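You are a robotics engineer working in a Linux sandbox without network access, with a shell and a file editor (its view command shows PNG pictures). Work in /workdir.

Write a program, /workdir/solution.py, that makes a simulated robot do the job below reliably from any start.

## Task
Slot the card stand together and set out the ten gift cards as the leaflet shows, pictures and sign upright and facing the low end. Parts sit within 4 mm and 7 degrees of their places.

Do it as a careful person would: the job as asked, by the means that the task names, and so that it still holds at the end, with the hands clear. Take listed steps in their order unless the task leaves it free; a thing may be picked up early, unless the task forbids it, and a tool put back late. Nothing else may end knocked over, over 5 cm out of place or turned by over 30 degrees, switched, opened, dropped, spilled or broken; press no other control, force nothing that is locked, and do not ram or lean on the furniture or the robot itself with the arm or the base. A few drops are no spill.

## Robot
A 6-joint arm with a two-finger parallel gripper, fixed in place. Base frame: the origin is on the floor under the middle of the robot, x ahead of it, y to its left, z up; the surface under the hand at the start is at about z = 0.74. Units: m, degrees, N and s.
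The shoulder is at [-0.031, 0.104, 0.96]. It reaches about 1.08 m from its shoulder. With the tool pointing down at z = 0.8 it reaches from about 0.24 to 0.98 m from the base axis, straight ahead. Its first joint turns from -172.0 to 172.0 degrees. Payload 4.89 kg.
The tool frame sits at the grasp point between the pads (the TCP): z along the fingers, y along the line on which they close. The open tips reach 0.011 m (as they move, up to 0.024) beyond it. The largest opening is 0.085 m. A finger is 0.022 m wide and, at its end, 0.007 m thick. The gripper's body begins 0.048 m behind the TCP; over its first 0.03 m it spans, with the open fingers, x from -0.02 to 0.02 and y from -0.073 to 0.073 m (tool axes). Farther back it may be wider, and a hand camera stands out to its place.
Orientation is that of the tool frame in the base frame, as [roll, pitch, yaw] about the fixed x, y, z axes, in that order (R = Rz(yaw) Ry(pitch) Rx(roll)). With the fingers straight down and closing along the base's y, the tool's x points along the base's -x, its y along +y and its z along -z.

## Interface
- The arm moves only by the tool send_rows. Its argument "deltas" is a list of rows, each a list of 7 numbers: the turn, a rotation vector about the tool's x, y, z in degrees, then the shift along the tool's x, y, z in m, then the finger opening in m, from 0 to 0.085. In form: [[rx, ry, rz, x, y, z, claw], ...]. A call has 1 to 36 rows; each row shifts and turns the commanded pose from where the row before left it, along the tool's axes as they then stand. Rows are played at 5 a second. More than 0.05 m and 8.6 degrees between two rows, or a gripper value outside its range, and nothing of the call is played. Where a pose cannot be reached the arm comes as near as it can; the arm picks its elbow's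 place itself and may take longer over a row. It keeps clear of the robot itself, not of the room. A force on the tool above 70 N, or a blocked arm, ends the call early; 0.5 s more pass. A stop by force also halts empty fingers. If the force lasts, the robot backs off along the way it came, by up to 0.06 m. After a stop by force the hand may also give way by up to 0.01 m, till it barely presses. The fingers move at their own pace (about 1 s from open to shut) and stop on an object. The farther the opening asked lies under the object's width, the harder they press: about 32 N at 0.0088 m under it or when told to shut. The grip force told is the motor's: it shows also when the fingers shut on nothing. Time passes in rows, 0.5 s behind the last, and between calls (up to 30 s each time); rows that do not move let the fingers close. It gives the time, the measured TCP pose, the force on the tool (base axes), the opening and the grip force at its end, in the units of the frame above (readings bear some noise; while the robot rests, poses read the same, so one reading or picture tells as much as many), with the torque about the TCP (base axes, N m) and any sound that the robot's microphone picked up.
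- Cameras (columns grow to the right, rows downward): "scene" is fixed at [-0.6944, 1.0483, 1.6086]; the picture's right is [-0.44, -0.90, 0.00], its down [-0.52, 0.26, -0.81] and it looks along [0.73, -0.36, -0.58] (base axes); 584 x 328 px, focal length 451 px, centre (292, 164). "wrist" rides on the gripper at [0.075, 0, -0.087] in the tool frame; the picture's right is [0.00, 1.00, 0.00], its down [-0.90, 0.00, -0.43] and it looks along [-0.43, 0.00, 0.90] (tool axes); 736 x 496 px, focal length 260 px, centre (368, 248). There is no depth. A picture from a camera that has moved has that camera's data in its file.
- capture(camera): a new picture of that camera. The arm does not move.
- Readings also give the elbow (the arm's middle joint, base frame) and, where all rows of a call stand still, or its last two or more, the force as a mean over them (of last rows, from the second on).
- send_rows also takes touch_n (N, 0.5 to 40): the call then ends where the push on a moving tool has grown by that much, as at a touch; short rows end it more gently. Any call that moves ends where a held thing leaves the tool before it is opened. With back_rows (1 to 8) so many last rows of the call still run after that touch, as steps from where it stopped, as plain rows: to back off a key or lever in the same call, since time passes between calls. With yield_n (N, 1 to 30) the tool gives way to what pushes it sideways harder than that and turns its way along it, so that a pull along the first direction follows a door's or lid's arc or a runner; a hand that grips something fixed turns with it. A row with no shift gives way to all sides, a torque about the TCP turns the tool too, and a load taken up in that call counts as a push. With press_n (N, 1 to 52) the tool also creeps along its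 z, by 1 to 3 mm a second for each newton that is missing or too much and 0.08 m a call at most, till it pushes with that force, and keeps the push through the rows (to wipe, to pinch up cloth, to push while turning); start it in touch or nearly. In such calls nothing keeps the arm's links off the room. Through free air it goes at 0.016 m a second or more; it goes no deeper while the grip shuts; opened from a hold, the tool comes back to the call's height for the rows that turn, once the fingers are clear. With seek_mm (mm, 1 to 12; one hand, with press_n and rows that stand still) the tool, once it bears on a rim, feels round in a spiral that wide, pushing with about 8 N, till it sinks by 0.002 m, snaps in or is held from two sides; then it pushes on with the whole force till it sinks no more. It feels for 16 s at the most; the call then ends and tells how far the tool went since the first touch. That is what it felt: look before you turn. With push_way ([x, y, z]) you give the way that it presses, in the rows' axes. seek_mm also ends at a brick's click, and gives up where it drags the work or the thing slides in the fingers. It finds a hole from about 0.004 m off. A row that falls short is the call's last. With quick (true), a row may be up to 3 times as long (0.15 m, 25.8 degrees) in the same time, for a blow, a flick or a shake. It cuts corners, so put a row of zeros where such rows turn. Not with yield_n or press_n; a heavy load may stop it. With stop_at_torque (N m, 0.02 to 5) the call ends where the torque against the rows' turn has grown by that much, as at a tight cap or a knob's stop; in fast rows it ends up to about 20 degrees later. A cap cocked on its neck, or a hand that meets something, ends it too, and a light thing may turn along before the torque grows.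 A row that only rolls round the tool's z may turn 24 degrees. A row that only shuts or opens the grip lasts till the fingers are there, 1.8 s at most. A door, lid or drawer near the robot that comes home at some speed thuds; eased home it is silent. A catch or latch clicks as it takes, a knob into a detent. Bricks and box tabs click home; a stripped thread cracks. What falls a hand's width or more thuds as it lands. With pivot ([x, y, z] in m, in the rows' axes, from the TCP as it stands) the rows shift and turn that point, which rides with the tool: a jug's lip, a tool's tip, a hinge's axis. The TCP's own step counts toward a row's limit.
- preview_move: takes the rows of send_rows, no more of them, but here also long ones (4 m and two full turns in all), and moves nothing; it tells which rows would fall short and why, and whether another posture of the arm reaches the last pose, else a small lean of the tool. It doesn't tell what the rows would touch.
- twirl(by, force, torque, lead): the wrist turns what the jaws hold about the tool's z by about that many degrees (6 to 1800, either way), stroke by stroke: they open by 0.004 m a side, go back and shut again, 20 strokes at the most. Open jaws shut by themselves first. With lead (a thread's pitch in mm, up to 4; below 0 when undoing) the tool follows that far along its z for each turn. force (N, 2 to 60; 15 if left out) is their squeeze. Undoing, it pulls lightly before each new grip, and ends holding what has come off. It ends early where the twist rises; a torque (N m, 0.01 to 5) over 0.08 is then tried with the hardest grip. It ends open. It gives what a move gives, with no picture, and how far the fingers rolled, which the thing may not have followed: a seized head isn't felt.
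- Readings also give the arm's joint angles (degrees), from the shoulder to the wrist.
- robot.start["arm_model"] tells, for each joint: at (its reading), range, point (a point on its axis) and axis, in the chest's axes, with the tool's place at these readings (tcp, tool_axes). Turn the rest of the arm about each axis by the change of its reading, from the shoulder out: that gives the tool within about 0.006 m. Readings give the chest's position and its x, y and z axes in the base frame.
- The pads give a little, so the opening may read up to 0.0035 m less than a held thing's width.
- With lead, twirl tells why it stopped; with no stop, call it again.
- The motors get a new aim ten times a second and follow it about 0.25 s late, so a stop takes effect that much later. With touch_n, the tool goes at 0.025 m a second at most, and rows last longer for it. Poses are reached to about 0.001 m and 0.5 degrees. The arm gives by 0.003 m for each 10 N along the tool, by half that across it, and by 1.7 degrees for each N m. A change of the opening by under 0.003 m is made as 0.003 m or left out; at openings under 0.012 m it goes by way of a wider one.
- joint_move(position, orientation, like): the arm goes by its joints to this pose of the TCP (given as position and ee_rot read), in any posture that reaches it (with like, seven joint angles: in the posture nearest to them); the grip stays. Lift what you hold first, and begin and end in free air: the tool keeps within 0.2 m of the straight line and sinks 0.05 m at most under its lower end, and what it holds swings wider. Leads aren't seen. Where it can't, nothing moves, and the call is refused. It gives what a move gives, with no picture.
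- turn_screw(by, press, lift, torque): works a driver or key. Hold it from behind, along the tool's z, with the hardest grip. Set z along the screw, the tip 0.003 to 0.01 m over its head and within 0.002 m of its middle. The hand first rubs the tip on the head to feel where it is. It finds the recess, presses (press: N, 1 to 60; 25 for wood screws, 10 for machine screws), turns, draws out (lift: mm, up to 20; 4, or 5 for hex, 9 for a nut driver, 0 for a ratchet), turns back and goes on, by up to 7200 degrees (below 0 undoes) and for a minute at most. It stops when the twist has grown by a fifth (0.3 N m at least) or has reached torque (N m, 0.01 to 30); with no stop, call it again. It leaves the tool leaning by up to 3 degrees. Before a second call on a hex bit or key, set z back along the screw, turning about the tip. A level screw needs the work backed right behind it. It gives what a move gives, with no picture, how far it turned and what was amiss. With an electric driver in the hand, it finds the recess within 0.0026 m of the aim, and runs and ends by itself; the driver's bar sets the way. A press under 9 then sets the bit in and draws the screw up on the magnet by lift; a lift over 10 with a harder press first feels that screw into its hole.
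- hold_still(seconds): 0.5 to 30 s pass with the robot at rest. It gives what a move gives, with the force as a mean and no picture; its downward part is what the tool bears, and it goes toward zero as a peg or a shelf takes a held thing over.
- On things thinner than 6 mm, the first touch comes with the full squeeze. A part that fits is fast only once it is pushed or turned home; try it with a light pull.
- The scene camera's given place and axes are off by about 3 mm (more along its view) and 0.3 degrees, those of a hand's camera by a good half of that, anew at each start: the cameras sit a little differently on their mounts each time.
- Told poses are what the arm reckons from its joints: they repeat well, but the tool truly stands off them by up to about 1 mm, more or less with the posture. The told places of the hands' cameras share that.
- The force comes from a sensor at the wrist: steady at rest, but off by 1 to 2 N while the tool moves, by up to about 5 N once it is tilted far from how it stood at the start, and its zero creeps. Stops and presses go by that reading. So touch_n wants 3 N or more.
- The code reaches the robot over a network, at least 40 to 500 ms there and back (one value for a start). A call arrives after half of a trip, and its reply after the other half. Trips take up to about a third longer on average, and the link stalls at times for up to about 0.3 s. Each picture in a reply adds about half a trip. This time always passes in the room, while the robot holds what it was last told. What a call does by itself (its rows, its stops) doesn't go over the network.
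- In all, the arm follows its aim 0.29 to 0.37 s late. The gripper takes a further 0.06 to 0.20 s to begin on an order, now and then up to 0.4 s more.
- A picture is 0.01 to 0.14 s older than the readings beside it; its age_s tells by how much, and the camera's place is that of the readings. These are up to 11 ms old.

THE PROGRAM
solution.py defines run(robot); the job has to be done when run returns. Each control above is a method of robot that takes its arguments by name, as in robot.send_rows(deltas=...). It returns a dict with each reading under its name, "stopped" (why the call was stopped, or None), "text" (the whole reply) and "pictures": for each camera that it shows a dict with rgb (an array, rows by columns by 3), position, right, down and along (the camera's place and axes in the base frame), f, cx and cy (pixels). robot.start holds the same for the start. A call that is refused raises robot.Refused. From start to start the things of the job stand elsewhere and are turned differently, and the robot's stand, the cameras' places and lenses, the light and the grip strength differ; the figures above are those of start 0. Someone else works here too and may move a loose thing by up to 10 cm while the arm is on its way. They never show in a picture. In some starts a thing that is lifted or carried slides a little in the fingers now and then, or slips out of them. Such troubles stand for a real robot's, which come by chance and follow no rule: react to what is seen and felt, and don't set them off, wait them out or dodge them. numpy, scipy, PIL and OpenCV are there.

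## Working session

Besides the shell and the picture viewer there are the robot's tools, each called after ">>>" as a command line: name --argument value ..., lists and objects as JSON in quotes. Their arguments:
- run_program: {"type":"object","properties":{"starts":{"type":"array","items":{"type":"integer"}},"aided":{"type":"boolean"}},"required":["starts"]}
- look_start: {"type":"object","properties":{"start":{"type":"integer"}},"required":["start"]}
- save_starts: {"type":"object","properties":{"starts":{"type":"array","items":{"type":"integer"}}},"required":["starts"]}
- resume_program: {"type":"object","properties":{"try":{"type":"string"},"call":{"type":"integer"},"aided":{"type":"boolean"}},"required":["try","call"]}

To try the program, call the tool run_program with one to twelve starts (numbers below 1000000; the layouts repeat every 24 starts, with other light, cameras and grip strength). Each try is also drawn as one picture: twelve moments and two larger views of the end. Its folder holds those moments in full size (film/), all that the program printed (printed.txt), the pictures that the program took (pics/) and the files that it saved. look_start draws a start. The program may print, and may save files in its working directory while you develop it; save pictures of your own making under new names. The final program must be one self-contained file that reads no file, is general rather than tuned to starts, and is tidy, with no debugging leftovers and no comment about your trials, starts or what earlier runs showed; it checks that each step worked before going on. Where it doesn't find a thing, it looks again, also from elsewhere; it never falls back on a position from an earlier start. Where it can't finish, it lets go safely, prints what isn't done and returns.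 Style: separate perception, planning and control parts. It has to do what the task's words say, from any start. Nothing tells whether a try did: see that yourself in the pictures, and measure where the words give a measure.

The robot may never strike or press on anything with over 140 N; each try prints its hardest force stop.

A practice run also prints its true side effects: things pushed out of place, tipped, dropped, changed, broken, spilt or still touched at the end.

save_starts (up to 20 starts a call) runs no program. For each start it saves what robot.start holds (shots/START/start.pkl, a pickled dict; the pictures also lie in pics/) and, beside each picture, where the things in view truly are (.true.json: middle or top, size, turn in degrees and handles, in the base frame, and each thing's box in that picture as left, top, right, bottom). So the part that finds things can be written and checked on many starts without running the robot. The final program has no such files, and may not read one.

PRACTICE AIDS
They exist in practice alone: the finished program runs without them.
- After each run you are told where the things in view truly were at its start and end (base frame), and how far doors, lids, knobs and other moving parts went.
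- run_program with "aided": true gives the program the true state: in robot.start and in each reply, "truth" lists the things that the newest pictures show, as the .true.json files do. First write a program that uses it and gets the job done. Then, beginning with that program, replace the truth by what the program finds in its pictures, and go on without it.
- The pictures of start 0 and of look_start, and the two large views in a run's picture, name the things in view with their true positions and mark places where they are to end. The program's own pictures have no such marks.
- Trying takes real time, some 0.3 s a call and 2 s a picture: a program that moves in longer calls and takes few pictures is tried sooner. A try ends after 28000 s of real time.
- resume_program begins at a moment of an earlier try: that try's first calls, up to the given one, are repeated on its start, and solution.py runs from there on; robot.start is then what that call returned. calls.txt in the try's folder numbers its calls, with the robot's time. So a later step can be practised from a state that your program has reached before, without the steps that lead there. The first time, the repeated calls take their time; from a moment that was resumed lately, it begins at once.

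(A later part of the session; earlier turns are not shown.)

```bash
cd /workdir && wc -l src/*.py dev/*.py && cat src/m1_geometry.py src/m2_kit.py
```

```text
   178 src/m1_geometry.py
   222 src/m2_kit.py
   536 src/m3_perception.py
   611 src/m4_planning.py
   102 src/m5_control.py
   473 src/m6_job.py
    88 dev/ba.py
  1559 dev/core.py
     1 dev/d1.py
    34 dev/drill.py
    19 dev/dropstat.py
    58 dev/exp1.py
    61 dev/exp2.py
    27 dev/fit1.py
    22 dev/fit2.py
    10 dev/fit3.py
    77 dev/hooks.py
    29 dev/inject.py
    13 dev/leafpos.py
    43 dev/lg.py
    50 dev/lib0.py
    21 dev/lifts.py
    10 dev/m2.py
    11 dev/miss.py
    10 dev/mont.py
     8 dev/ov.py
     1 dev/p1.py
    13 dev/plot.py
     6 dev/resume.py
     2 dev/resume_state.py
   228 dev/sim.py
     6 dev/simlog.py
    14 dev/simview.py
     1 dev/start6.py
     8 dev/sub.py
    34 dev/t_col.py
    30 dev/t_col2.py
    18 dev/t_drop.py
    19 dev/t_faces.py
    11 dev/t_found.py
    21 dev/t_hunt.py
    24 dev/t_inhand.py
    16 dev/t_inhand2.py
    21 dev/t_inhand3.py
    27 dev/t_lab.py
    17 dev/t_meas.py
    44 dev/t_meas2.py
     7 dev/t_ov.py
    30 dev/t_plan.py
    15 dev/t_rails.py
    38 dev/t_ret.py
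    13 dev/t_tray.py
    12 dev/t_x.py
     7 dev/tail_level.py
    30 dev/tail_slips.py
    26 dev/tools.py
  5012 total
"""Builds the gift card stand of the leaflet and fills it.

Lengths are in mm and angles in degrees; a pose is a 4 x 4 matrix.  The kit's frame has its origin
on the middle of the base board's top, x to the right and y toward the stand's high end.
"""
import collections
import functools
import itertools
import re

import cv2
import numpy as np
from scipy.ndimage import gaussian_filter1d, map_coordinates
from scipy.optimize import linear_sum_assignment
from scipy.spatial.transform import Rotation

# ======================================================================================
# Geometry
# ======================================================================================

X, Y, Z = np.eye(3)

# Boxes at a pose, with the colours that they show; room that is merely kept clear has none.
Solid = collections.namedtuple("Solid", "pose boxes colours")


def pose_of(rotation=np.eye(3), position=(0, 0, 0)):
    pose = np.eye(4)
    pose[:3, :3], pose[:3, 3] = rotation, position
    return pose


def shift(x=0.0, y=0.0, z=0.0):
    return pose_of(position=(x, y, z))


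def turn(axis, angle):
    return twist(np.r_[0, 0, 0, axis * angle])


def twist(step):
    """The pose of six numbers: a shift and a rotation vector."""
    return pose_of(cv2.Rodrigues(np.radians(np.asarray(step[3:], float)))[0], step[:3])


def twist_of(pose):
    return np.r_[pose[:3, 3], Rotation.from_matrix(pose[:3, :3]).as_rotvec(degrees=True)]


def inverse(pose):
    return pose_of(pose[:3, :3].T, -pose[:3, :3].T @ pose[:3, 3])


def apply(pose, points):
    return np.asarray(points, float) @ pose[:3, :3].T + pose[:3, 3]


def difference(reference, pose):
    """Where a pose stands in the frame of another, as a shift and a rotation vector."""
    return twist_of(inverse(reference) @ pose)


def raised(pose, height):
    return shift(z=height) @ pose


def heading(pose):
    """The turn about the vertical that is left of a pose when its lean is taken out."""
    return np.degrees(np.arctan2(pose[1, 0] - pose[0, 1], pose[0, 0] + pose[1, 1]))


def upright(pose):
    return shift(*pose[:3, 3]) @ turn(Z, heading(pose))


def slant(axis):
    """The angle between a unit vector and the vertical."""
    return np.degrees(np.arccos(np.clip(axis[2], -1, 1)))


def wrap(angle):
    return (angle + 180.0) % 360.0 - 180.0


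def box(x, y, z):
    """An axis-parallel box from its three ranges, as its lowest and highest corner."""
    return np.sort(np.array([x, y, z], float), axis=1).T


def corners_of(boxes):
    return np.array([list(itertools.product(*block.T)) for block in boxes])


def hidden(eye, points, solids):
    """Which points are behind one of the solids, seen from eye."""
    covered = np.zeros(len(points), bool)
    for pose, boxes, colours in solids:
        if colours:
            local = inverse(pose)
            origin = apply(local, eye)
            ray = (apply(local, points) - origin)[:, None, :] + 1e-9
            near, far = (boxes[:, 0] + 0.1 - origin) / ray, (boxes[:, 1] - 0.1 - origin) / ray
            enter, leave = np.minimum(near, far).max(2), np.maximum(near, far).min(2)
            covered |= ((enter < leave) & (enter < 1) & (leave > 0)).any(1)
    return covered


class Blocks:
    """The boxes of some solids, by their middles, axes and half sizes."""

    def __init__(self, solids):
        self.middles = np.concatenate([apply(pose, boxes.mean(1)) for pose, boxes, _ in solids])
        self.axes = np.array([pose[:3, :3] for pose, boxes, _ in solids for _ in boxes])
        self.halves = np.concatenate([(boxes[:, 1] - boxes[:, 0]) / 2 for _, boxes, _ in solids])

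    def distances(self, points, which=slice(None)):
        """From each point to each of the boxes."""
        axes = self.axes[which]
        local = np.tensordot(points, axes, (-1, 1)) - np.einsum("bi,bij->bj", self.middles[which], axes)
        return np.linalg.norm(np.maximum(np.abs(local) - self.halves[which], 0), axis=-1)

    def gaps(self, body, poses, reach=8.0):
        """From other blocks at each pose to each of the boxes, up to reach; below zero where they overlap."""
        poses = np.reshape(poses, (-1, 4, 4))
        middles = body.middles @ np.swapaxes(poses[:, :3, :3], 1, 2) + poses[:, None, :3, 3]
        radii, centre = np.linalg.norm(body.halves, axis=1) + reach, middles.mean((0, 1))
        near = np.flatnonzero(self.distances(centre) < (np.linalg.norm(middles - centre, axis=2) + radii).max())
        pose, own, other = np.nonzero(self.distances(middles, near) < radii[:, None])
        other = near[other]
        into = np.swapaxes(self.axes[other], 1, 2)
        turned, offsets = into @ poses[pose, :3, :3] @ body.axes[own], into @ (middles[pose, own] - self.middles[other])[..., None]
        edges = np.swapaxes(turned, 1, 2)
        crossed = np.cross(np.eye(3)[:, None], edges[:, None]).reshape(-1, 9, 3)
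        axes = np.concatenate([np.broadcast_to(np.eye(3), edges.shape), edges, crossed], axis=1)
        apart = (np.abs(axes @ offsets) - np.abs(axes) @ self.halves[other, :, None]
                 - np.abs(axes @ turned) @ body.halves[own, :, None])[..., 0]
        gaps = np.full((len(poses), len(self.middles)), reach)
        np.minimum.at(gaps, (pose, other), ((apart - 1e-6) / (np.linalg.norm(axes, axis=2) + 1e-9)).max(1))
        return gaps


def shifted(pose, shifts):
    """The pose moved by each of the shifts."""
    poses = np.tile(pose, (len(shifts), 1, 1))
    poses[:, :3, 3] += shifts
    return poses


def skin(solids, spacing):
    """Points all over the faces of the solids."""
    points = []
    for pose, boxes, _ in solids:
        for low, high in boxes:
            ticks = [np.linspace(a, b, int(np.ceil((b - a) / spacing)) + 1) for a, b in zip(low, high)]
            grid = np.stack(np.meshgrid(*ticks), -1).reshape(-1, 3)
            points.append(apply(pose, grid[((grid == low) | (grid == high)).any(1)]))
    return np.concatenate(points)


def tiles_of(boxes, size):
    """Tiles that cover the outside of a set of boxes: their middles, and their normals times their areas."""
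    def within(points, blocks):
        return ((points[:, None] > blocks[:, 0]) & (points[:, None] < blocks[:, 1])).all(2).any(1)

    middles, normals = [], []
    for i, block in enumerate(boxes):
        counts = np.ceil((block[1] - block[0]) / size).astype(int)
        pitch = (block[1] - block[0]) / counts
        for axis, end in itertools.product(range(3), range(2)):
            ticks = [low + (np.arange(n) + 0.5) * step for low, n, step in zip(block[0], counts, pitch)]
            ticks[axis] = [block[end, axis]]
            points, normal = np.array(list(itertools.product(*ticks))), np.eye(3)[axis] * (2 * end - 1)
            points = points[~within(points + 0.01 * normal, boxes) & ~within(points - 0.01 * normal, boxes[:i])]
            middles.append(points)
            normals.append(np.tile(normal * pitch.prod() / pitch[axis], (len(points), 1)))
    return np.concatenate(middles), np.concatenate(normals)


# ======================================================================================
# The kit: its parts, its tray and its leaflet
# ======================================================================================

class Shape:
    """A rigid body: boxes that fill it, and the edges by which it is recognised.

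    An edge is (start, end, inward, contrast).  Inward points into the face that the edge bounds;
    contrast is 1 where that face is the brighter side, -1 where it is darker, 0 if either.
    Inside the box named printed its faces may show other colours than its own.
    """

    def __init__(self, boxes, edges, printed=np.zeros((2, 3)), tile=8.0):
        self.boxes, self.edges = np.array(boxes, float), list(edges)
        self.start, self.end, self.inward, self.contrast = (
            np.array([edge[i] for edge in edges], float) for i in range(4))
        self.tiles, self.normals = tiles_of(self.boxes, tile)
        self.plain = ~((self.tiles > printed[0]) & (self.tiles < printed[1])).all(1)
        self.middle = np.average(self.tiles, axis=0, weights=np.linalg.norm(self.normals, axis=1))
        body = [Solid(np.eye(4), self.boxes, ())]
        self.blocks, self.skin = Blocks(body), skin(body, 6.0)
        self.thickness = np.ptp(self.skin[:, 1])

    def turned(self, axis, angle):
        """A turn about its middle."""
        return shift(*self.middle) @ turn(axis, angle) @ shift(*-self.middle)

    def flips(self):
        return [np.eye(4), *(self.turned(axis, 180) for axis in (X, Y, Z))]


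def outline(corners, normal, contrast):
    """The edges of a face whose corners run anticlockwise about its normal."""
    corners = np.array(corners, float)
    return [(a, b, np.cross(normal, b - a) / np.linalg.norm(b - a), contrast)
            for a, b in zip(corners, np.roll(corners, -1, axis=0))]


def rectangle(x, y, z, length, width, contrast):
    corners = [(x + i * length / 2, y + j * width / 2, z) for i, j in ((-1, -1), (1, -1), (1, 1), (-1, 1))]
    return outline(corners, Z, contrast)


def plate_edges(profile, thickness):
    """The edges of a plate that stands in the x-z plane."""
    front = np.array([(x, -thickness / 2, z) for x, z in profile])
    back = front + Y * thickness
    across = [(a, b, Z, 0) for a, b in zip(front, back)]
    return outline(front, -Y, 0) + outline(back[::-1], Y, 0) + across


def plain_plate(width, thickness, height, **options):
    profile = [(-width / 2, 0), (width / 2, 0), (width / 2, height), (-width / 2, height)]
    return Shape([box((-width / 2, width / 2), (-thickness / 2, thickness / 2), (0, height))],
                 plate_edges(profile, thickness), **options)


PLATE = 6.0                         # thickness of the sides and the sign
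SIDE_X, SIDE_Y, SIGN_Y = 100.0, 11.0, -74.0     # the board's slots
SLACK = 0.6                         # between a wooden part and each wall of its slot
TAB_LENGTH, TAB_DEPTH = 90.0, 8.5
STEPS = ((-47.0, 18.0), (0.0, 60.0), (47.0, 102.0))     # middle and height of each step
NOTCH_WIDTH, NOTCH_DEPTH = 25.0, 6.0                    # in each step
RAIL_LENGTH, RAIL_WIDTH, RAIL_HEIGHT, RAIL_NOTCH = 286.0, 24.0, 20.0, 4.0
SLOT_PITCH, SLOT_LENGTH, SLOT_MOUTH, SLOT_DEPTH = 69.0, 66.0, 5.5, 13.0
SOCKET_X, SOCKET_WIDTH, SOCKET_DEPTH = 127.0, 8.8, 13.0
CARD_WIDTH, CARD_THICKNESS, CARD_HEIGHT = 64.0, 2.0, 89.0
SIGN_LENGTH, SIGN_HEIGHT, SIGN_DEPTH = 160.0, 34.0, 9.0
STEM = 7.8
MAT_Z, TABLE_Z = -12.0, -27.0
MAT_X, MAT_Y = (-393.0, 393.0), (-212.0, 94.0)
SURFACE_HEIGHT = 740.0              # the table's top in the base frame, roughly


def board_shape():
    edges = rectangle(0, 0, 0, 250, 172, 1) + rectangle(0, SIGN_Y, 0, 161.3, 7.2, -1)
    for x in (-SIDE_X, SIDE_X):
        edges += rectangle(x, SIDE_Y, 0, 7.1, 91.3, -1)
    return Shape([box((-125, 125), (-86, 86), (MAT_Z, 0))], edges, tile=20.0)


def side_shape():
    """Origin in the middle of the shoulder over the tab, x toward the high end."""
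    ends, half = (-70.0, -23.3, 23.3, 70.0), PLATE / 2
    boxes = [box((-TAB_LENGTH / 2, TAB_LENGTH / 2), (-half, half), (-TAB_DEPTH, 1))]
    top = []
    for (middle, height), low, high in zip(STEPS, ends, ends[1:]):
        left, right, floor = middle - NOTCH_WIDTH / 2, middle + NOTCH_WIDTH / 2, height - NOTCH_DEPTH
        top += [(low, height), (left, height), (left, floor), (right, floor), (right, height), (high, height)]
        boxes += [box((low, ends[-1]), (-half, half), (0, floor)), box((low, left), (-half, half), (0, height)),
                  box((right, ends[-1]), (-half, half), (0, height))]
    tab = TAB_LENGTH / 2
    bottom = [(ends[0], 0), (-tab, 0), (-tab, -TAB_DEPTH), (tab, -TAB_DEPTH), (tab, 0), (ends[-1], 0)]
    return Shape(boxes, plate_edges(bottom + top[::-1], PLATE))


def slot_places(count):
    return (np.arange(count) - (count - 1) / 2) * SLOT_PITCH


def rail_shape(slots, sockets):
    """Origin in the middle of the top face, x along the rail."""
    edges = rectangle(0, 0, 0, RAIL_LENGTH, RAIL_WIDTH, 1)
    for x in slot_places(slots):
        edges += rectangle(x, 0, 0, SLOT_LENGTH, SLOT_MOUTH, -1)
    for x in (-SOCKET_X, SOCKET_X) if sockets else ():
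        edges += rectangle(x, 0, 0, SOCKET_WIDTH, SOCKET_WIDTH, -1)
    half_length, half_width = RAIL_LENGTH / 2, RAIL_WIDTH / 2
    return Shape([box((-half_length, half_length), (-half_width, half_width), (-RAIL_HEIGHT, 0))], edges, tile=12.0)


def topper_shape():
    """Origin under the stem, the wings along x."""
    wing = [(4, 56.5), (7, 53.7), (10.5, 52.8), (14.5, 54.5), (17.2, 59), (17.4, 64), (15.7, 69), (20.3, 77.5),
            (21.7, 82.5), (20, 87), (16.5, 88.5), (10, 85.8), (5, 80.5), (1.5, 75)]
    stem = plain_plate(STEM, STEM, 64.5)
    wings = plate_edges(wing + [(-x, z) for x, z in wing[::-1]], PLATE)
    half = PLATE / 2
    boxes = [stem.boxes[0], box((-15.5, 15.5), (-half, half), (56.5, 75))]
    boxes += [box((8 * side, 19.5 * side), (-half, half), (76, 84)) for side in (-1, 1)]
    return Shape(boxes, stem.edges + [edge for edge in wings[:-2 * len(wing)] if edge[0][0] * edge[1][0] > 0], tile=5.0)


BOARD, SIDE, TOPPER = board_shape(), side_shape(), topper_shape()
CARD = plain_plate(CARD_WIDTH, CARD_THICKNESS, CARD_HEIGHT, printed=box((-26, 26), (-2, 2), (8, 82)))
SIGN = plain_plate(SIGN_LENGTH, PLATE, SIGN_HEIGHT)
RAIL_HOLES = {"socket rail": (3, True), "four slot rail": (4, False), "three slot rail": (3, False)}
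RAILS = {name: rail_shape(*holes) for name, holes in RAIL_HOLES.items()}
BLANK_RAIL = Shape(RAILS["socket rail"].boxes, [
    (a - Z * RAIL_HEIGHT, b - Z * RAIL_HEIGHT, *rest)
    for a, b, *rest in plain_plate(RAIL_LENGTH, RAIL_WIDTH, RAIL_HEIGHT).edges], tile=12.0)

# The tray's holders, as the poses of the parts that stand in them.
SIDE_HOLDERS = (shift(-88, -164.5, 0), shift(88, -164.5, 0) @ turn(Z, 180))
HOLDER_DEPTH = 9.0
CARD_HOLDERS = tuple(shift(x, -183 + 62 * row, -HOLDER_DEPTH) for x in (-235, -335) for row in range(5))
TOPPER_HOLDERS = (shift(368.6, 11, -HOLDER_DEPTH), shift(368.6, 72, -HOLDER_DEPTH))
SIGN_HOLDER = shift(370, -121.7, -HOLDER_DEPTH) @ turn(Z, -90)
# Where a part can be laid down, as x, y, z and the turn about z.
ACROSS_HOLDERS = ((0, -164.5, 0, 0), (-235, -90, 0, 90), (-235, -28, 0, 90), (0, -164.5, 0, 180))
ON_BOARD = ((0, -70, 0, 0), (-105, 0, 0, 90), (105, 0, 0, 90))
ON_MAT = tuple((x, -60, MAT_Z, yaw) for yaw in (90, -90) for x in (255, 200, 311))

# Colours by their hue: the logarithms of red over green and of blue over green.
HUES = {"blue": (-0.31, 0.24), "green": (-0.21, -0.30), "red": (0.75, -0.12), "orange": (0.44, -0.61),
        "teal": (-0.64, -0.04), "purple": (0.22, 0.38), "pink": (0.29, 0.08), "yellow": (0.12, -0.70),
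        "white": (0.02, -0.02), "black": (0.05, -0.04), "mat": (-0.18, -0.02), "wood": (0.12, -0.25),
        "brown": (0.34, -0.42)}
ANY, WOOD, PRINT = tuple(HUES), ("wood",), ("white", "pink", "wood")
BACKGROUND = ("white", "wood", "brown", "mat")
BOARD_COLOUR = np.array([0.98, 0.85, 0.665])

FIXTURES = (
    ([box(MAT_X, MAT_Y, (TABLE_Z, MAT_Z))], ("mat",)),
    ([box((MAT_X[0] - 6, MAT_X[1] + 6), (MAT_Y[0] - 6, MAT_Y[1] + 6), (TABLE_Z, MAT_Z - 0.01))], ("wood", "brown")),
    ([box((-135, 135), (-20, 20), (MAT_Z, -2)), box((-20, 20), (-96, 96), (MAT_Z, -2))], ("red", "pink")),
    ([box((358, 382), (-210, -32), (MAT_Z, 0))]
     + [box((x - 54, x + 54), (-177, -152), (MAT_Z, 0)) for x in (-88, 88)]
     + [box((-378, -193), (y - 10, y + 10), (MAT_Z, 0)) for y in range(-183, 66, 62)]
     + [box((356, 381), (y - 12.5, y + 12.5), (MAT_Z, 4)) for y in (11, 72)], WOOD),
    ([box((-520, 440), (-243, 115), (-60, TABLE_Z))], ("white",)),
    ([box((-900, 600), (-250, 500), (-60, TABLE_Z - 0.01))], BACKGROUND),
    # The room of the leaflet, which leans behind the tray.
    ([box((-320, 320), (y, y + 30), (TABLE_Z, TABLE_Z + 1.1 * (y - 100))) for y in range(130, 400, 30)], ()))
WALL_X = 590.0


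def fixtures(kit):
    return [Solid(kit, np.array(boxes), colours) for boxes, colours in FIXTURES]


# The leaflet's steps 3 to 8: the rails from the top step down, and their cards from left to right.
LEAFLET = (("socket rail", ("red", "black", "white")),
           ("four slot rail", ("blue", "purple", "orange", "teal")),
           ("three slot rail", ("pink", "green", "yellow")))
CARD_COLOURS = [colour for _, colours in LEAFLET for colour in colours]


# ======================================================================================
# The gripper
# ======================================================================================

FINGERS_DOWN = turn(X, 180)
CAMERA = Solid(np.eye(4), box((38, 100), (-22, 22), (-125, -75))[None], ())


def tip_reach(opening):
    """How far the finger tips stand beyond the TCP."""
    return np.sqrt(57.5 ** 2 - (opening / 2 - 5.5) ** 2) - 33.3


def link(start, end, half_width, radius):
    """A bar of the finger linkage between two joints (y, z)."""
    run = np.subtract(end, start)
    pose = shift(0, *start) @ turn(X, np.degrees(np.arctan2(run[1], run[0])))
    return pose, box((-half_width, half_width), (-radius, np.linalg.norm(run) + radius), (-radius, radius))[None]


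def gripper_solids(tool, opening):
    face, tip = opening / 2, tip_reach(opening)
    swing = np.arcsin((face - 5.5) / 57.5)
    elbow = (30.6 + 31.7 * np.cos(0.58 - swing), -83.5 + 31.7 * np.sin(0.58 - swing))
    finger = [(np.eye(4), np.array([box((-11, 11), (face, face + 7.5), (tip - 38, tip)),
                                    box((-8, 8), (face, face + 14), (tip - 48, tip - 6))])),
              link((face + 7.5, tip - 44), (13, -77), 19.5, 6.5),
              link((face + 25.5, tip - 51), elbow, 14, 5.5), link(elbow, (30, -83), 8, 8)]
    body = np.array([box((-20, 20), (-24, 24), (-70, -48)), box((-38, 38), (-42, 42), (-240, -66))])
    fingers = [Solid(tool @ turn(Z, angle) @ pose, boxes, ANY) for angle in (0, 180) for pose, boxes in finger]
    return [*fingers, Solid(tool, body, ANY)]


@functools.lru_cache(maxsize=None)
def hand_blocks(opening):
    """The gripper and its camera, in the tool's frame."""
    return Blocks([*gripper_solids(np.eye(4), opening), CAMERA])


@functools.lru_cache(maxsize=None)
def hand_points(opening):
    return skin([*gripper_solids(np.eye(4), opening), CAMERA], 7.0)
```

```bash
cd /workdir && cat src/m4_planning.py
```

```text
# ======================================================================================
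# Planning: reach and paths
# ======================================================================================

HOVER = 35.0        # how far the fingers come in along their length
MARGINS = (1.5, 0.3)    # that the hand keeps from all else, if it can and at the least
STEEPEST = 76.0     # the hand's largest angle from the vertical
RISE = np.outer([6, 12, 20, 30, 42, 56, 72, 90, 110, 130, 150], Z)


class Setback(Exception):
    """A step did not go as planned."""


class Dropped(Setback):
    """The part in the hand has slipped out."""


class Kinematics:
    """The arm's joints, from the model that the robot tells at the start."""

    LINK_RADIUS = 58.0

    def __init__(self, start):
        model, chest = start["arm_model"], np.array(start["chest position"]) * 1000
        used = [i for i, axis in enumerate(model["axis"]) if np.any(axis)]
        self.at, self.range = np.array(model["at"])[used], np.array(model["range"])[used]
        self.axes = [np.array(model["axis"][i]) / np.linalg.norm(model["axis"][i]) for i in used]
        self.points = np.array(model["point"])[used] * 1000 + chest
        axes = Rotation.from_euler("xyz", start["ee_rot"], degrees=True).as_matrix()
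        self.tool = pose_of(axes, np.array(model["tcp"]) * 1000 + chest)

    def azimuth(self, tool):
        """About what the first joint reads at this pose of the tool."""
        x, y, _ = apply(tool, (0, 0, -240)) - self.points[0]
        return np.degrees(np.arctan2(y, x)) - 10

    def rough_roll(self, tool):
        return wrap(self.azimuth(tool) + 180 - heading(tool @ FINGERS_DOWN))

    def roll(self, tool):
        """What the last joint reads at this pose of the tool; exactly so where it is near its end."""
        rough = self.rough_roll(tool)
        posture = self.posture(tool) if abs(rough) > 140 else None
        return rough if posture is None else posture[0][5]

    def posture(self, target):
        """The joints' angles and places with the tool at the target and the elbow up, or None."""
        angles = np.array([self.azimuth(target), 30, 80, 110, 90, self.rough_roll(target)])
        for _ in range(25):
            pose, axes, points = np.eye(4), [], []
            for axis, point, angle in zip(self.axes, self.points, angles - self.at):
                axes.append(pose[:3, :3] @ axis)
                points.append(apply(pose, point))
                pose = pose @ shift(*point) @ turn(axis, angle) @ shift(*-point)
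            pose = pose @ self.tool
            lever = 300.0
            spin = Rotation.from_matrix(target[:3, :3] @ pose[:3, :3].T).as_rotvec()
            error = np.r_[target[:3, 3] - pose[:3, 3], spin * lever]
            if np.linalg.norm(error) < 0.5:
                return np.r_[angles[:5], wrap(angles[5])], np.array(points)
            jacobian = np.hstack([np.cross(axes, pose[:3, 3] - np.array(points)), np.array(axes) * lever]).T
            step = np.degrees(np.linalg.solve(jacobian.T @ jacobian + 100 * np.eye(6), jacobian.T @ error))
            angles = angles + step * min(1.0, 20 / np.abs(step).max())
        return None

    def line(self, start, end, step, angle):
        """Poses along a straight line; the hand leans over directly, and rolls the way round that its joint allows."""
        axis = np.cross(start[:3, 2], end[:3, 2])
        lean = np.degrees(np.arctan2(np.linalg.norm(axis), start[:3, 2] @ end[:3, 2]))
        axis /= np.linalg.norm(axis) + 1e-12
        allowed = self.roll(end) - self.roll(start) - wrap(self.azimuth(end) - self.azimuth(start))
        roll = allowed + wrap(heading(inverse(start) @ turn(axis, -lean) @ end) - allowed)
        travel = end[:3, 3] - start[:3, 3]
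        count = max(1, int(np.ceil(max(np.linalg.norm(travel) / step, np.hypot(lean, roll) / angle) - 1e-6)))
        return [pose_of((turn(axis, lean * s) @ start @ turn(Z, roll * s))[:3, :3], start[:3, 3] + travel * s)
                for s in np.arange(1, count + 1) / count]


class Room:
    """The known things around the robot, and what they leave free for the arm and the hand."""

    CELL, EXTENT, HEADROOM = 4.0, 900.0, 12.0

    def __init__(self, kinematics, kit, solids, suspected):
        self.kinematics, self.kit, self.into_kit = kinematics, kit, inverse(kit)
        self.solids, self.suspected = solids, suspected     # paths also avoid where lost parts may be
        self.blocks = Blocks(solids)

    def fits(self, tools, opening, margin):
        """Whether the hand is clear of all else, for each of its poses."""
        return self.blocks.gaps(hand_blocks(opening), tools).min(1) > margin

    def reaches(self, tool, bend=22.0):
        """Whether the arm gets there with a bent elbow, no joint near its end and its links clear."""
        posture = self.kinematics.posture(tool)
        if posture is None:
            return False
        (angles, joints), limits, radius = posture, self.kinematics.range, self.kinematics.LINK_RADIUS
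        links = np.concatenate([np.linspace(a, b, 4) for a, b in zip(joints[2:], joints[3:])])
        return (angles[2] > bend and 22 < angles[4] < 158
                and np.all(angles > limits[:, 0] + 8) and np.all(angles < limits[:, 1] - 8)
                and apply(self.into_kit, links)[:, 0].max() < WALL_X - radius
                and self.blocks.distances(links).min() > radius + 8)

    def works_at(self, tool):
        """Whether the arm gets there, and from there well up."""
        return self.reaches(tool) and self.reaches(raised(tool, 100), bend=14)

    def leads_to(self, tool, opening, margin):
        """Whether the hand is clear on its way from above, and in along its fingers."""
        inward = [tool @ shift(z=-HOVER * share) for share in (0, 0.2, 0.5, 1)]
        return self.fits([*inward, *shifted(inward[-1], RISE[1::2])], opening, margin).all()

    def admits(self, shape, poses, start):
        """For each pose, whether the shape gets no deeper into anything than a touch, or than it is at the start."""
        gaps = self.blocks.gaps(shape.blocks, [start, *poses])
        return (gaps[1:] > np.minimum(gaps[0], 0) - 1.0).all(1)

    def takes(self, shape, pose, margin):
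        """Whether the shape can be lowered to just over the pose, with a margin all round."""
        return self.blocks.gaps(shape.blocks, shifted(raised(pose, margin), RISE)).min() > margin

    def way_out(self, shape, pose, grasp):
        """A shift that takes a held part to where it can rise freely, or None."""
        tool = pose @ grasp.tool

        def free(shifts):
            return self.admits(shape, shifted(pose, shifts), pose) & self.fits(shifted(tool, shifts), grasp.width, -0.3)

        along = [axis for axis in (*pose[:3, [2, 0]].T, *-pose[:3, [2, 0]].T) if axis[2] > -0.05]
        level = [(self.kit @ turn(Z, angle))[:3, 0] + 0.1 * Z for angle in range(0, 360, 45)]
        for direction in (pose[:3, 2] if slant(pose[:3, 2]) < 9 else Z, Z, -tool[:3, 2], *along, *level):
            shifts = np.outer(np.arange(6, 110, 6), direction)
            for way in shifts[np.logical_and.accumulate(free(shifts))][2::3]:
                if free(way + RISE).all():
                    return way
        return None

    def cells(self, points):
        return np.clip((points[:, :2] + self.EXTENT) / self.CELL, 0, 2 * self.EXTENT / self.CELL - 1).astype(np.int32)

    def skyline(self):
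        """The height of the tallest thing near each place."""
        heights = np.full((int(2 * self.EXTENT / self.CELL),) * 2, TABLE_Z, np.float32)
        blocks = [block for pose, boxes, _ in [*self.solids, *self.suspected]
                  for block in apply(self.into_kit @ pose, corners_of(boxes))]
        for corners in sorted(blocks, key=lambda c: c[:, 2].max()):
            cv2.fillConvexPoly(heights, cv2.convexHull(self.cells(corners)), float(corners[:, 2].max()))
        return cv2.dilate(heights, np.ones((5, 5)))

    def lift(self, tool, points):
        """How far the tool must rise for the points that ride on it to be clear."""
        points = apply(self.into_kit @ tool, points)
        column, row = self.cells(points).T
        return max(0.0, (self.skyline[row, column] + self.HEADROOM - points[:, 2]).max())

    def route(self, start, goal, points):
        """A way from over the start to over the goal that stays low, but clears everything."""
        line = [start, *self.kinematics.line(start, goal, 10.0, 2.5)]
        levels, index = np.array([pose[2, 3] for pose in line]), np.arange(len(line))
        lifts = np.array([self.lift(pose, points) for pose in line])
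        apart = np.abs(index[:, None] - index)
        needed = np.where(lifts > 0, levels + lifts, -np.inf) - 8.0 * np.maximum(apart - 2, 0)
        return [raised(pose, max(0.0, lift)) for pose, lift in zip(line, needed.max(1) - levels)]

    def viewpoints(self, place, height=150.0):
        """Poses of the hand from which its camera sees a place in the kit's frame from all sides."""
        for facing in (-90, 180, 90, 0, -135, -45, 135, 45):
            for tilt in (-20, -8):
                tool = hand_pose(self.kit, *place, facing, tilt) @ shift(30, 0, -height)
                tool = raised(tool, self.lift(tool, hand_points(85.0)))
                if self.reaches(tool, bend=14):
                    yield tool
                    break


Grasp = collections.namedtuple("Grasp", "tool width")       # the tool's pose in a part's frame


def grasp_at(x, z, width, facing=0.0, lean=0.0, frame=np.eye(4)):
    """The grasp with the finger tips at (x, z) of a frame on the part, closing along its y.

    facing 0 puts the camera toward +x, 180 toward -x; lean tips the hand toward +x.
    """
    return Grasp(frame @ shift(x, 0, z) @ turn(Y, lean) @ turn(Z, facing) @ FINGERS_DOWN @ shift(z=-tip_reach(width)), width)


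def hand_pose(frame, x, y, z, facing=-90.0, tilt=0.0):
    """The hand over a place; a tilt above zero turns the fingers toward the camera's side."""
    return frame @ shift(x, y, z) @ turn(Z, facing) @ FINGERS_DOWN @ turn(Y, tilt)


# ======================================================================================
# Planning: how each kind of part is handled
# ======================================================================================

def spiral(pitch_x, pitch_y, count, stretch=1.0):
    """Offsets around a place, the nearest first; they spread that much farther along x."""
    cells = sorted(itertools.product(range(-8, 9), repeat=2), key=lambda c: np.hypot(c[0] / stretch, c[1]))
    return [(i * pitch_x, j * pitch_y) for i, j in cells[:count]]


class Part:
    """A piece of the kit.  Its origin lies where it is set in."""

    colours = WOOD              # by which it is known, the main one first
    printed = False             # whether its front and its top are told by a print
    turns = (0,)                # turns about z after which it looks the same
    play = (0.7, 0.5, 0.3, 1.0, 0.3, 0.4)       # how freely it stands in a slot
    wobbles, reaches = [np.eye(4)], (3, 2, 2)
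    aside = 80.0                # how far beside the grasp it is looked at, so that its face shows
    gaps = (12.0, 9.0, 5.0, 3.0)    # room left beside it for each finger, the most first
    release = 4.0               # how far each finger backs off to let go
    sag = 20.0                  # how much lower it may hang after a slide in the fingers
    rim = holder_rim = TAB_DEPTH    # height over its seat, and over a holder, at which it begins to go in
    tilt = 0.0                  # it goes in with its top leaning toward the low end by this much
    setback = 0.0               # and first comes down this far behind its seat
    press, squaring = 4.0, 4.0  # newtons with which it is pushed home, and flat onto the rim
    home = 1.5                  # it can't be blocked at less than this over its seat
    offsets = spiral(0.8, 0.7, 33, 2.5)         # where to try when it does not go in
    holders = ()                # where on the tray it can be stood
    stands = ()                 # the turns about y at which it stands on an edge
    lead = 0                    # how many thirds of its swing it is lifted by one finger, if it lies flat
    rests = ()                  # where it can be laid down, as x, y, z and the turn about z

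    def __init__(self, name, shape, pose, bearers=(), place=None):
        self.name, self.shape, self.pose, self.bearers, self.place = name, shape, pose, bearers, place
        self.outline, self.face = shape, None       # by which it is found, and its print as first seen
        self.done, self.oriented, self.tries, self.failures = False, True, 0, []
        self.last_seen, self.suspected = None, []   # once lost: where to look, and poses that it may have

    def solid(self):
        return Solid(self.pose, self.shape.boxes, self.colours)

    def obstacle(self):
        return self.solid()

    def seat(self):
        bearer = self.bearers[0].pose
        return shift(*apply(bearer, self.place[:3, 3])) @ turn(Z, heading(bearer @ self.place))

    def entering(self, seat, x=0.0, y=0.0, z=0.0):
        """Its pose on the way in, at an offset from the seat."""
        return seat @ shift(x, y, z) @ turn(X, self.tilt)

    def orient(self, views, pose, solids):
        """Its pose from that of its outline, and whether it is certain which way round it is."""
        return orient(views, self.shape, pose, self.face, solids) if self.face is not None else (pose, True)

    def misplacement(self, seat):
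        return min((difference(seat, self.pose @ turn(Z, angle)) for angle in self.turns),
                   key=lambda error: np.linalg.norm(error[3:]))

    def sits_in(self, seat):
        return self.pose is not None and np.all(np.abs(self.misplacement(seat)) < self.tolerance)

    def pinches(self):
        """Grasps by which it can be taken off a bare top."""
        return []

    def resting(self, attitude):
        """Its pose on a rest at the origin, from its attitude in an upright hand; None if that doesn't do."""
        points = apply(attitude, self.shape.skin)
        return shift(*-apply(attitude, self.shape.middle)[:2], -points[:, 2].min()) @ attitude


class Side(Part):
    colours, aside, sag, press, squaring = ("brown", "wood", "orange"), 60.0, 22.0, 8.0, 14.0
    tolerance = (2.5, 2.5, 1.8, 4.0, 1.2, 2.0)
    holders, stands, lead, rests = SIDE_HOLDERS, (0, 90), 1, ACROSS_HOLDERS + ON_BOARD

    def grasps(self):
        return [grasp_at(10, 36, PLATE, facing) for facing in (180, 0)]

    def pinches(self):
        height = STEPS[1][1] - NOTCH_DEPTH + TAB_DEPTH
        return flat_pinches(shift(z=height / 2 - TAB_DEPTH), height, [0.0])


class Rail(Part):
    """It goes in tilted: its front edge finds the steps' notches, and the hand clears the rail above."""

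    colours, turns, play, reaches = ("wood", "brown"), (0, 180), (2.0, 2.0, 1.5, 0.5, 0.6, 1.0), (5, 3, 2, 2)
< truncated lines 286-332 >
... 2.8, 6.9, 2.5, 3.0)
    holders, stands = CARD_HOLDERS, (0, 90, -90, 180)

    def __init__(self, colour, *details):
        super().__init__(f"{colour} card", CARD, None, *details)
        self.colours = {"black": ("black", "white"), "white": ("white", "pink")}.get(colour, (colour,))

    def solid(self):
        return Solid(self.pose, self.shape.boxes, self.colours + PRINT)

    def obstacle(self):
        """A touch merely tips a card upright in its seat."""
        return self.solid()._replace(pose=upright(self.pose)) if self.done else self.solid()

    def grasps(self):
        return [grasp_at(0, CARD_HEIGHT - depth, CARD_THICKNESS, facing, lean) for lean in (0, 15, 25, 35, 45)
                for facing in (0, 180) for depth in (22, 18, 15, 12)]


class Topper(Part):
    colours, turns = ("pink", "wood", "brown"), (0, 180)
    play, wobbles = (0.5, 0.5, 0.3, 1.0, 1.0, 3.0), grid_of_moves(rx=(5, 1), ry=(5, 1))
    rim, holder_rim, home, offsets = SOCKET_DEPTH, SOCKET_DEPTH, 8.0, spiral(0.7, 0.7, 45)
    tolerance = (2.0, 2.0, 2.8, 6.5, 6.5, 6.9)
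    holders, rests = TOPPER_HOLDERS, ON_MAT

    def grasps(self):
        """By the wings; or, when it lies, by the stem."""
        wings = [grasp_at(0, 65, PLATE, facing, lean) for lean in (0, 15, 25) for facing in (0, 180)]
        return wings + [grasp_at(side * lift, z, STEM, facing, side * lean, turn(Z, angle))
                        for lean, lift in ((45, 4.8), (55, 3.3), (38, 5.6)) for z in (34, 26)
                        for angle in (90, 0) for side in (1, -1) for facing in (0, 180)]

    def pinches(self):
        return [grasp_at(z, depth, STEM, facing, lean, turn(Z, angle) @ turn(Y, -90))
                for lean, depth in ((0, -2.0), (20, 1.0), (-20, 1.0)) for z in (36, 24, 12)
                for angle in (0, 90, 180, 270) for facing in (0, 180)]


class Sign(Part):
    """It is held by one end with the hand leaning outward, clear of the cards behind its slot."""

    colours, printed, wobbles = ("brown", "white", "wood", "orange"), True, grid_of_moves(rx=(12, 1.5))
    release, sag, rim, holder_rim, tilt = 3.0, 30.0, SIGN_DEPTH, HOLDER_DEPTH, 3.0
    press, squaring, home = 6.0, 8.0, 2.5
    tolerance = (2.5, 2.5, 2.2, 6.9, 1.2, 2.0)
    holders, stands, lead, rests = (SIGN_HOLDER,), (0, 90, -90, 180), 1, ACROSS_HOLDERS + ON_BOARD

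    def grasps(self):
        return [grasp_at(end * x, z, PLATE, facing if end > 0 else 180 - facing, end * lean)
                for x, z, lean in ((66, 20, 55), (70, 24, 50), (74, 24, 55)) for end in (1, -1) for facing in (180, 0)]

    def pinches(self):
        return flat_pinches(shift(z=SIGN_HEIGHT / 2), SIGN_HEIGHT, [0.0, 30.0, -30.0, 55.0, -55.0])


def flat_pinches(middle, width, places):
    """Grasps across a wooden plate that lies on either face."""
    return [grasp_at(x, 1.0 - PLATE / 2, width, facing, 0.0, middle @ turn(X, angle))
            for x in places for angle in (90, -90) for facing in (0, 180)]


# How to take a part: its pose, the tool's pose and opening as the fingers get round it, the grasp that results,
# and the shifts that take it free, of which the first few (lead) are made before the fingers close.
Pick = collections.namedtuple("Pick", "start tool opening grasp way lead")


def is_new(part, tool):
    """Whether this pose of the hand is unlike those with which it has failed to get the part."""
    return all(np.linalg.norm(difference(failed, tool)) > 16 for failed in part.failures)


def plan_pick(room, part, start, grasp, margin):
    """The pick by this grasp, if it is in reach and clear of all else."""
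    tool = start @ grasp.tool
    if slant(-tool[:3, 2]) < STEEPEST and is_new(part, tool) and room.fits(tool, grasp.width, 0.2):
        for opening in (min(grasp.width + 2 * gap, 85.0) for gap in part.gaps):
            if room.leads_to(tool, opening, margin):
                way = room.way_out(part.shape, start, grasp) if room.works_at(tool) else None
                return None if way is None else Pick(start, tool, opening, grasp, [way], 0)
    return None


def can_release(room, part, tool, grasp, margin):
    return (slant(-tool[:3, 2]) < STEEPEST and room.fits(shifted(tool, [0 * Z, *RISE[:5]]), grasp.width, margin).all()
            and room.leads_to(tool, grasp.width + 2 * part.release, margin) and room.works_at(tool))


def plan_transfer(room, part, start, seat, margin):
    """The first pick after which the part can be set into the seat."""
    for grasp in part.grasps():
        if can_release(room, part, part.entering(seat, y=part.setback / 2) @ grasp.tool, grasp, margin):
            for angle in part.turns:
                pick = plan_pick(room, part, start @ turn(Z, angle), grasp, margin)
                if pick:
                    return pick
    return None


def plan_move(room, part, start, stopovers):
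    """The pick that takes the part to its seat, or to a stopover where the grasp can be changed; and that stopover."""
    for margin in MARGINS if room.takes(part.shape, raised(part.seat(), part.rim), -1.0) else ():
        pick = plan_transfer(room, part, start, part.seat(), margin)
        if pick:
            return pick, None
        for stopover in stopovers:
            pick = plan_transfer(room, part, start, stopover, margin)
            if pick and plan_transfer(room, part, stopover, part.seat(), margin + 1):
                return pick, stopover
    return None


# ======================================================================================
# Planning: getting hold of a part that has fallen
# ======================================================================================

# Where on the tray a plate can be stood on its edge between loose fingers.
STANDING_PLACES = ((250, -60, MAT_Z), (230, 20, MAT_Z), (0, 0, 0), (0, -124, MAT_Z), (-88, -124, MAT_Z),
                   (190, -130, MAT_Z), (-164, -120, MAT_Z))
LOOSE = 12.0        # the opening in which it stands then

# A plate on its edge: its pose, and the grasps through which the loose fingers swing.
Stand = collections.namedtuple("Stand", "pose swing")


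def lean_of(grasp):
    """From which direction in a plate's plane the hand comes: 0 from its top, 90 from its +x."""
    return np.degrees(np.arctan2(-grasp.tool[0, 2], -grasp.tool[2, 2]))


def facing_of(grasp):
    return 0 if grasp.tool[1, 1] < 0 else 180


def deep_grasp(shape, lean, facing):
    """A plate's grasp from a direction, as near its middle as the fingers are long."""
    x, _, z = apply(turn(Y, -lean), shape.skin - shape.middle).T
    tips = shape.middle + turn(Y, lean)[:3, 2] * max(0.0, z[np.abs(x) < 30].max() - 42)
    return grasp_at(tips[0], tips[2], shape.thickness, facing, lean)


def plan_stand(room, part, angle, grasp, lean, near):
    """Where, near a pose, to stand the held plate, turned by angle about its y, and swing the hand on to the lean."""
    shape, first = part.shape, lean_of(grasp)
    swing = [deep_grasp(shape, step, facing_of(grasp)) for step in np.linspace(first, first + wrap(lean - first), 7)]
    turned = turn(Y, angle) @ shift(*-shape.middle)
    turned = raised(turned, -apply(turned, shape.skin)[:, 2].min())
    places = sorted(STANDING_PLACES, key=lambda place: np.linalg.norm(apply(room.kit, place) - near[:3, 3]))
    for place, yaw in itertools.product(places, (0, 180, 90, -90)):
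        pose = room.kit @ shift(*place) @ turn(Z, yaw) @ turned
        tools = [pose @ step.tool for step in (grasp, *swing[::3])]
        if (room.takes(shape, pose, 7.0) and room.fits([raised(tool, up) for tool in tools for up in (0, 30)], LOOSE, 5).all()
                and all(room.works_at(tool) and abs(room.kinematics.roll(tool)) < 150 for tool in tools)):
            return Stand(pose, swing)
    return None


def plan_righting(room, part, grasp, holders):
    """The stands by which a held plate is turned upright, a quarter turn at a time, and the holder that then takes it."""
    last = deep_grasp(part.shape, 0.0, facing_of(grasp))
    holder = next((holder for holder in holders if can_release(room, part, part.entering(holder) @ last.tool, last, 2.0)), None)

    def stands_from(held, left):
        for angle in sorted(part.stands, key=abs):
            if abs(wrap(lean_of(held) + angle)) < 61 and abs(angle) <= left:
                onward = [0.0] if angle == 0 else [-angle + way * step for step in (45, 35, 55) for way in (1, -1)
                                                   if abs(wrap(angle - way * 90)) < abs(angle)]
                for lean in onward:
                    stand = plan_stand(room, part, angle, held, lean, holder)
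                    rest = [] if angle == 0 else stand and stands_from(stand.swing[-1], abs(angle) - 90)
                    if stand and rest is not None:
                        return [stand, *rest]
        return None

    stands = stands_from(grasp, 180) if holder is not None else None
    return stands and (stands, holder)


@functools.lru_cache(maxsize=None)
def edge_picks(shape):
    """Picks of a plate by its faces at any edge, in its own frame, the surest first.

    Where there is little room beside the plate, the hand comes at an angle to it: one finger gets
    behind the edge, and the plate then swings into line.
    """
    low, high = shape.skin.min(0), shape.skin.max(0)
    grid = np.array(list(itertools.product(np.arange(low[0] + 0.5, high[0]), [0.0], np.arange(low[2] + 0.5, high[2]))))
    grid, picks = grid[shape.blocks.distances(grid).min(1) == 0], []
    for lean in range(-180, 180, 45):
        x, _, z = apply(turn(Y, -lean), grid).T
        for across in np.arange(-12, 13) * 7.0 + x[z.argmax()] * (lean % 90 > 0):
            band = np.abs(x - across) < 11
            edge = z[band].max(initial=-np.inf) + 0.5
            for angle, depth, gap in ((0, 26, 7), (0, 15, 4), (0, 10, 2.5), (15, 18, 4), (15, 11, 2.5), (30, 14, 3),
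                                      (30, 9, 2), (38, 11, 2.5), (38, 7.5, 1.5), (46, 10, 2.5), (46, 6.5, 1.5), (54, 6, 1.5)):
                area = (band & (z > edge - depth)).sum()
                if area > max(6 * depth, 70):
                    span = depth * np.tan(np.radians(angle))
                    opening = round(span + shape.thickness / np.cos(np.radians(angle)) + 2 * gap, 1)
                    rim = turn(Y, lean) @ shift(across, 0, edge)
                    merit = np.sqrt(area) - angle / 8 - abs(lean) / 60 - abs(across - x.mean()) / 25
                    for face, facing in itertools.product((1, -1) if angle else (1,), (0, 180)):
                        tipped = rim @ turn(X, -face * angle) @ shift(y=face * span / 2)
                        grasp = grasp_at(0, -depth - span / 4, shape.thickness, facing, 0, rim)
                        picks.append((merit, Pick(np.eye(4), grasp_at(0, -depth, opening, facing, 0, tipped).tool, opening, grasp, [], 0)))
    return [pick for _, pick in sorted(picks, key=lambda entry: -entry[0])]


def plan_swing(room, part, pick):
    """The pick with the way by which the plate swings into line, about its far edge or nearer, and comes free."""
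    shape, aligned = part.shape, pick.start @ pick.grasp.tool
    angle, pinch = difference(aligned, pick.tool)[3], apply(aligned, (0, 0, tip_reach(shape.thickness) - 4))
    extent = ((apply(pick.start, shape.skin) - pinch) @ aligned[:3, 2]).max()
    for share in (1.0, 0.5, 0.0) if abs(angle) > 1 else (0.0,):
        pivot = pinch + aligned[:3, 2] * extent * share
        swings = [shift(*pivot) @ turn(aligned[:3, 0], angle * step / 3) @ shift(*-pivot) for step in (1, 2, 3)]
        arc = [apply(swing, pinch) - pinch for swing in swings]
        if (room.admits(shape, [swing @ pick.start for swing in swings], pick.start).all()
                and room.fits(shifted(pick.tool, arc), pick.opening, 0.2).all()
                and room.fits(shifted(pick.tool, [0 * Z, *arc]), shape.thickness, 0.2).all()):
            way = room.way_out(shape, shift(*arc[-1]) @ pick.tool @ inverse(pick.grasp.tool), pick.grasp)
            lead = 3 if abs(pick.start[2, 1]) < 0.6 else part.lead
            return None if way is None else pick._replace(way=[*arc[:3 * (share > 0)], arc[-1] + way], lead=lead * (share > 0))
    return None


def picks_by_an_edge(room, part, pose, margin):
    """Those picks by an edge that are open to the hand with the plate at this pose."""
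    picks = edge_picks(part.shape)
    tools, openings = pose @ np.array([pick.tool for pick in picks]), np.array([pick.opening for pick in picks])
    open_to_hand = -tools[:, 2, 2] > np.cos(np.radians(STEEPEST))
    for opening in np.unique(openings[open_to_hand]):
        some = open_to_hand & (openings == opening)
        open_to_hand[some] = room.fits(tools[some], opening, margin)
    body, tried = Room(room.kinematics, room.kit, [Solid(pose, part.shape.boxes, ())], []), collections.Counter()
    for index in np.flatnonzero(open_to_hand):
        pick, attitude = picks[index]._replace(start=pose, tool=tools[index]), tools[index, :3, :3].round(2).tobytes()
        if (tried[attitude] < 3 and is_new(part, pick.tool) and room.leads_to(pick.tool, pick.opening, margin)
                and body.leads_to(pick.tool, pick.opening, 0.3)):
            tried[attitude] += 1
            pick = room.works_at(pick.tool) and plan_swing(room, part, pick)
            if pick:
                yield pick


def plan_retrieval(room, part, pose, holders, margin):
    """How to take a fallen plate by an edge and stand it in a holder: the pick, the stands and the holder."""
    tried = set()
    for pick in picks_by_an_edge(room, part, pose, margin) if part.stands else ():
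        side = round(lean_of(pick.grasp)), facing_of(pick.grasp)
        righting = side not in tried and plan_righting(room, part, pick.grasp, holders)
        tried.add(side)
        if righting:
            return pick, *righting
    return None


def plan_rest(room, part, grasp, holders):
    """A pose in which a pinched part can be laid down and then taken properly, or None."""
    for x, y, z, yaw in part.rests:
        for half_turn in (0, 180):
            pose = part.resting(turn(Z, half_turn) @ FINGERS_DOWN @ inverse(grasp.tool))
            if pose is not None:
                pose = room.kit @ shift(x, y, z) @ turn(Z, yaw) @ pose
                if (room.takes(part.shape, pose, 4.0) and can_release(room, part, pose @ grasp.tool, grasp, 0.3)
                        and (not part.stands or plan_retrieval(room, part, pose, holders, 0.3))):
                    return pose
    return None


def plan_laying(room, part, holders, margin):
    """How to pinch a fallen part and lay it where it can be taken properly: the pick, and its pose there."""
    picks = (plan_pick(room, part, part.pose, grasp, margin) for grasp in part.pinches())
    for pick in itertools.islice(filter(None, picks), 6):
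        pose = plan_rest(room, part, pick.grasp, holders)
        if pose is not None:
            return pick, pose
    return None
```

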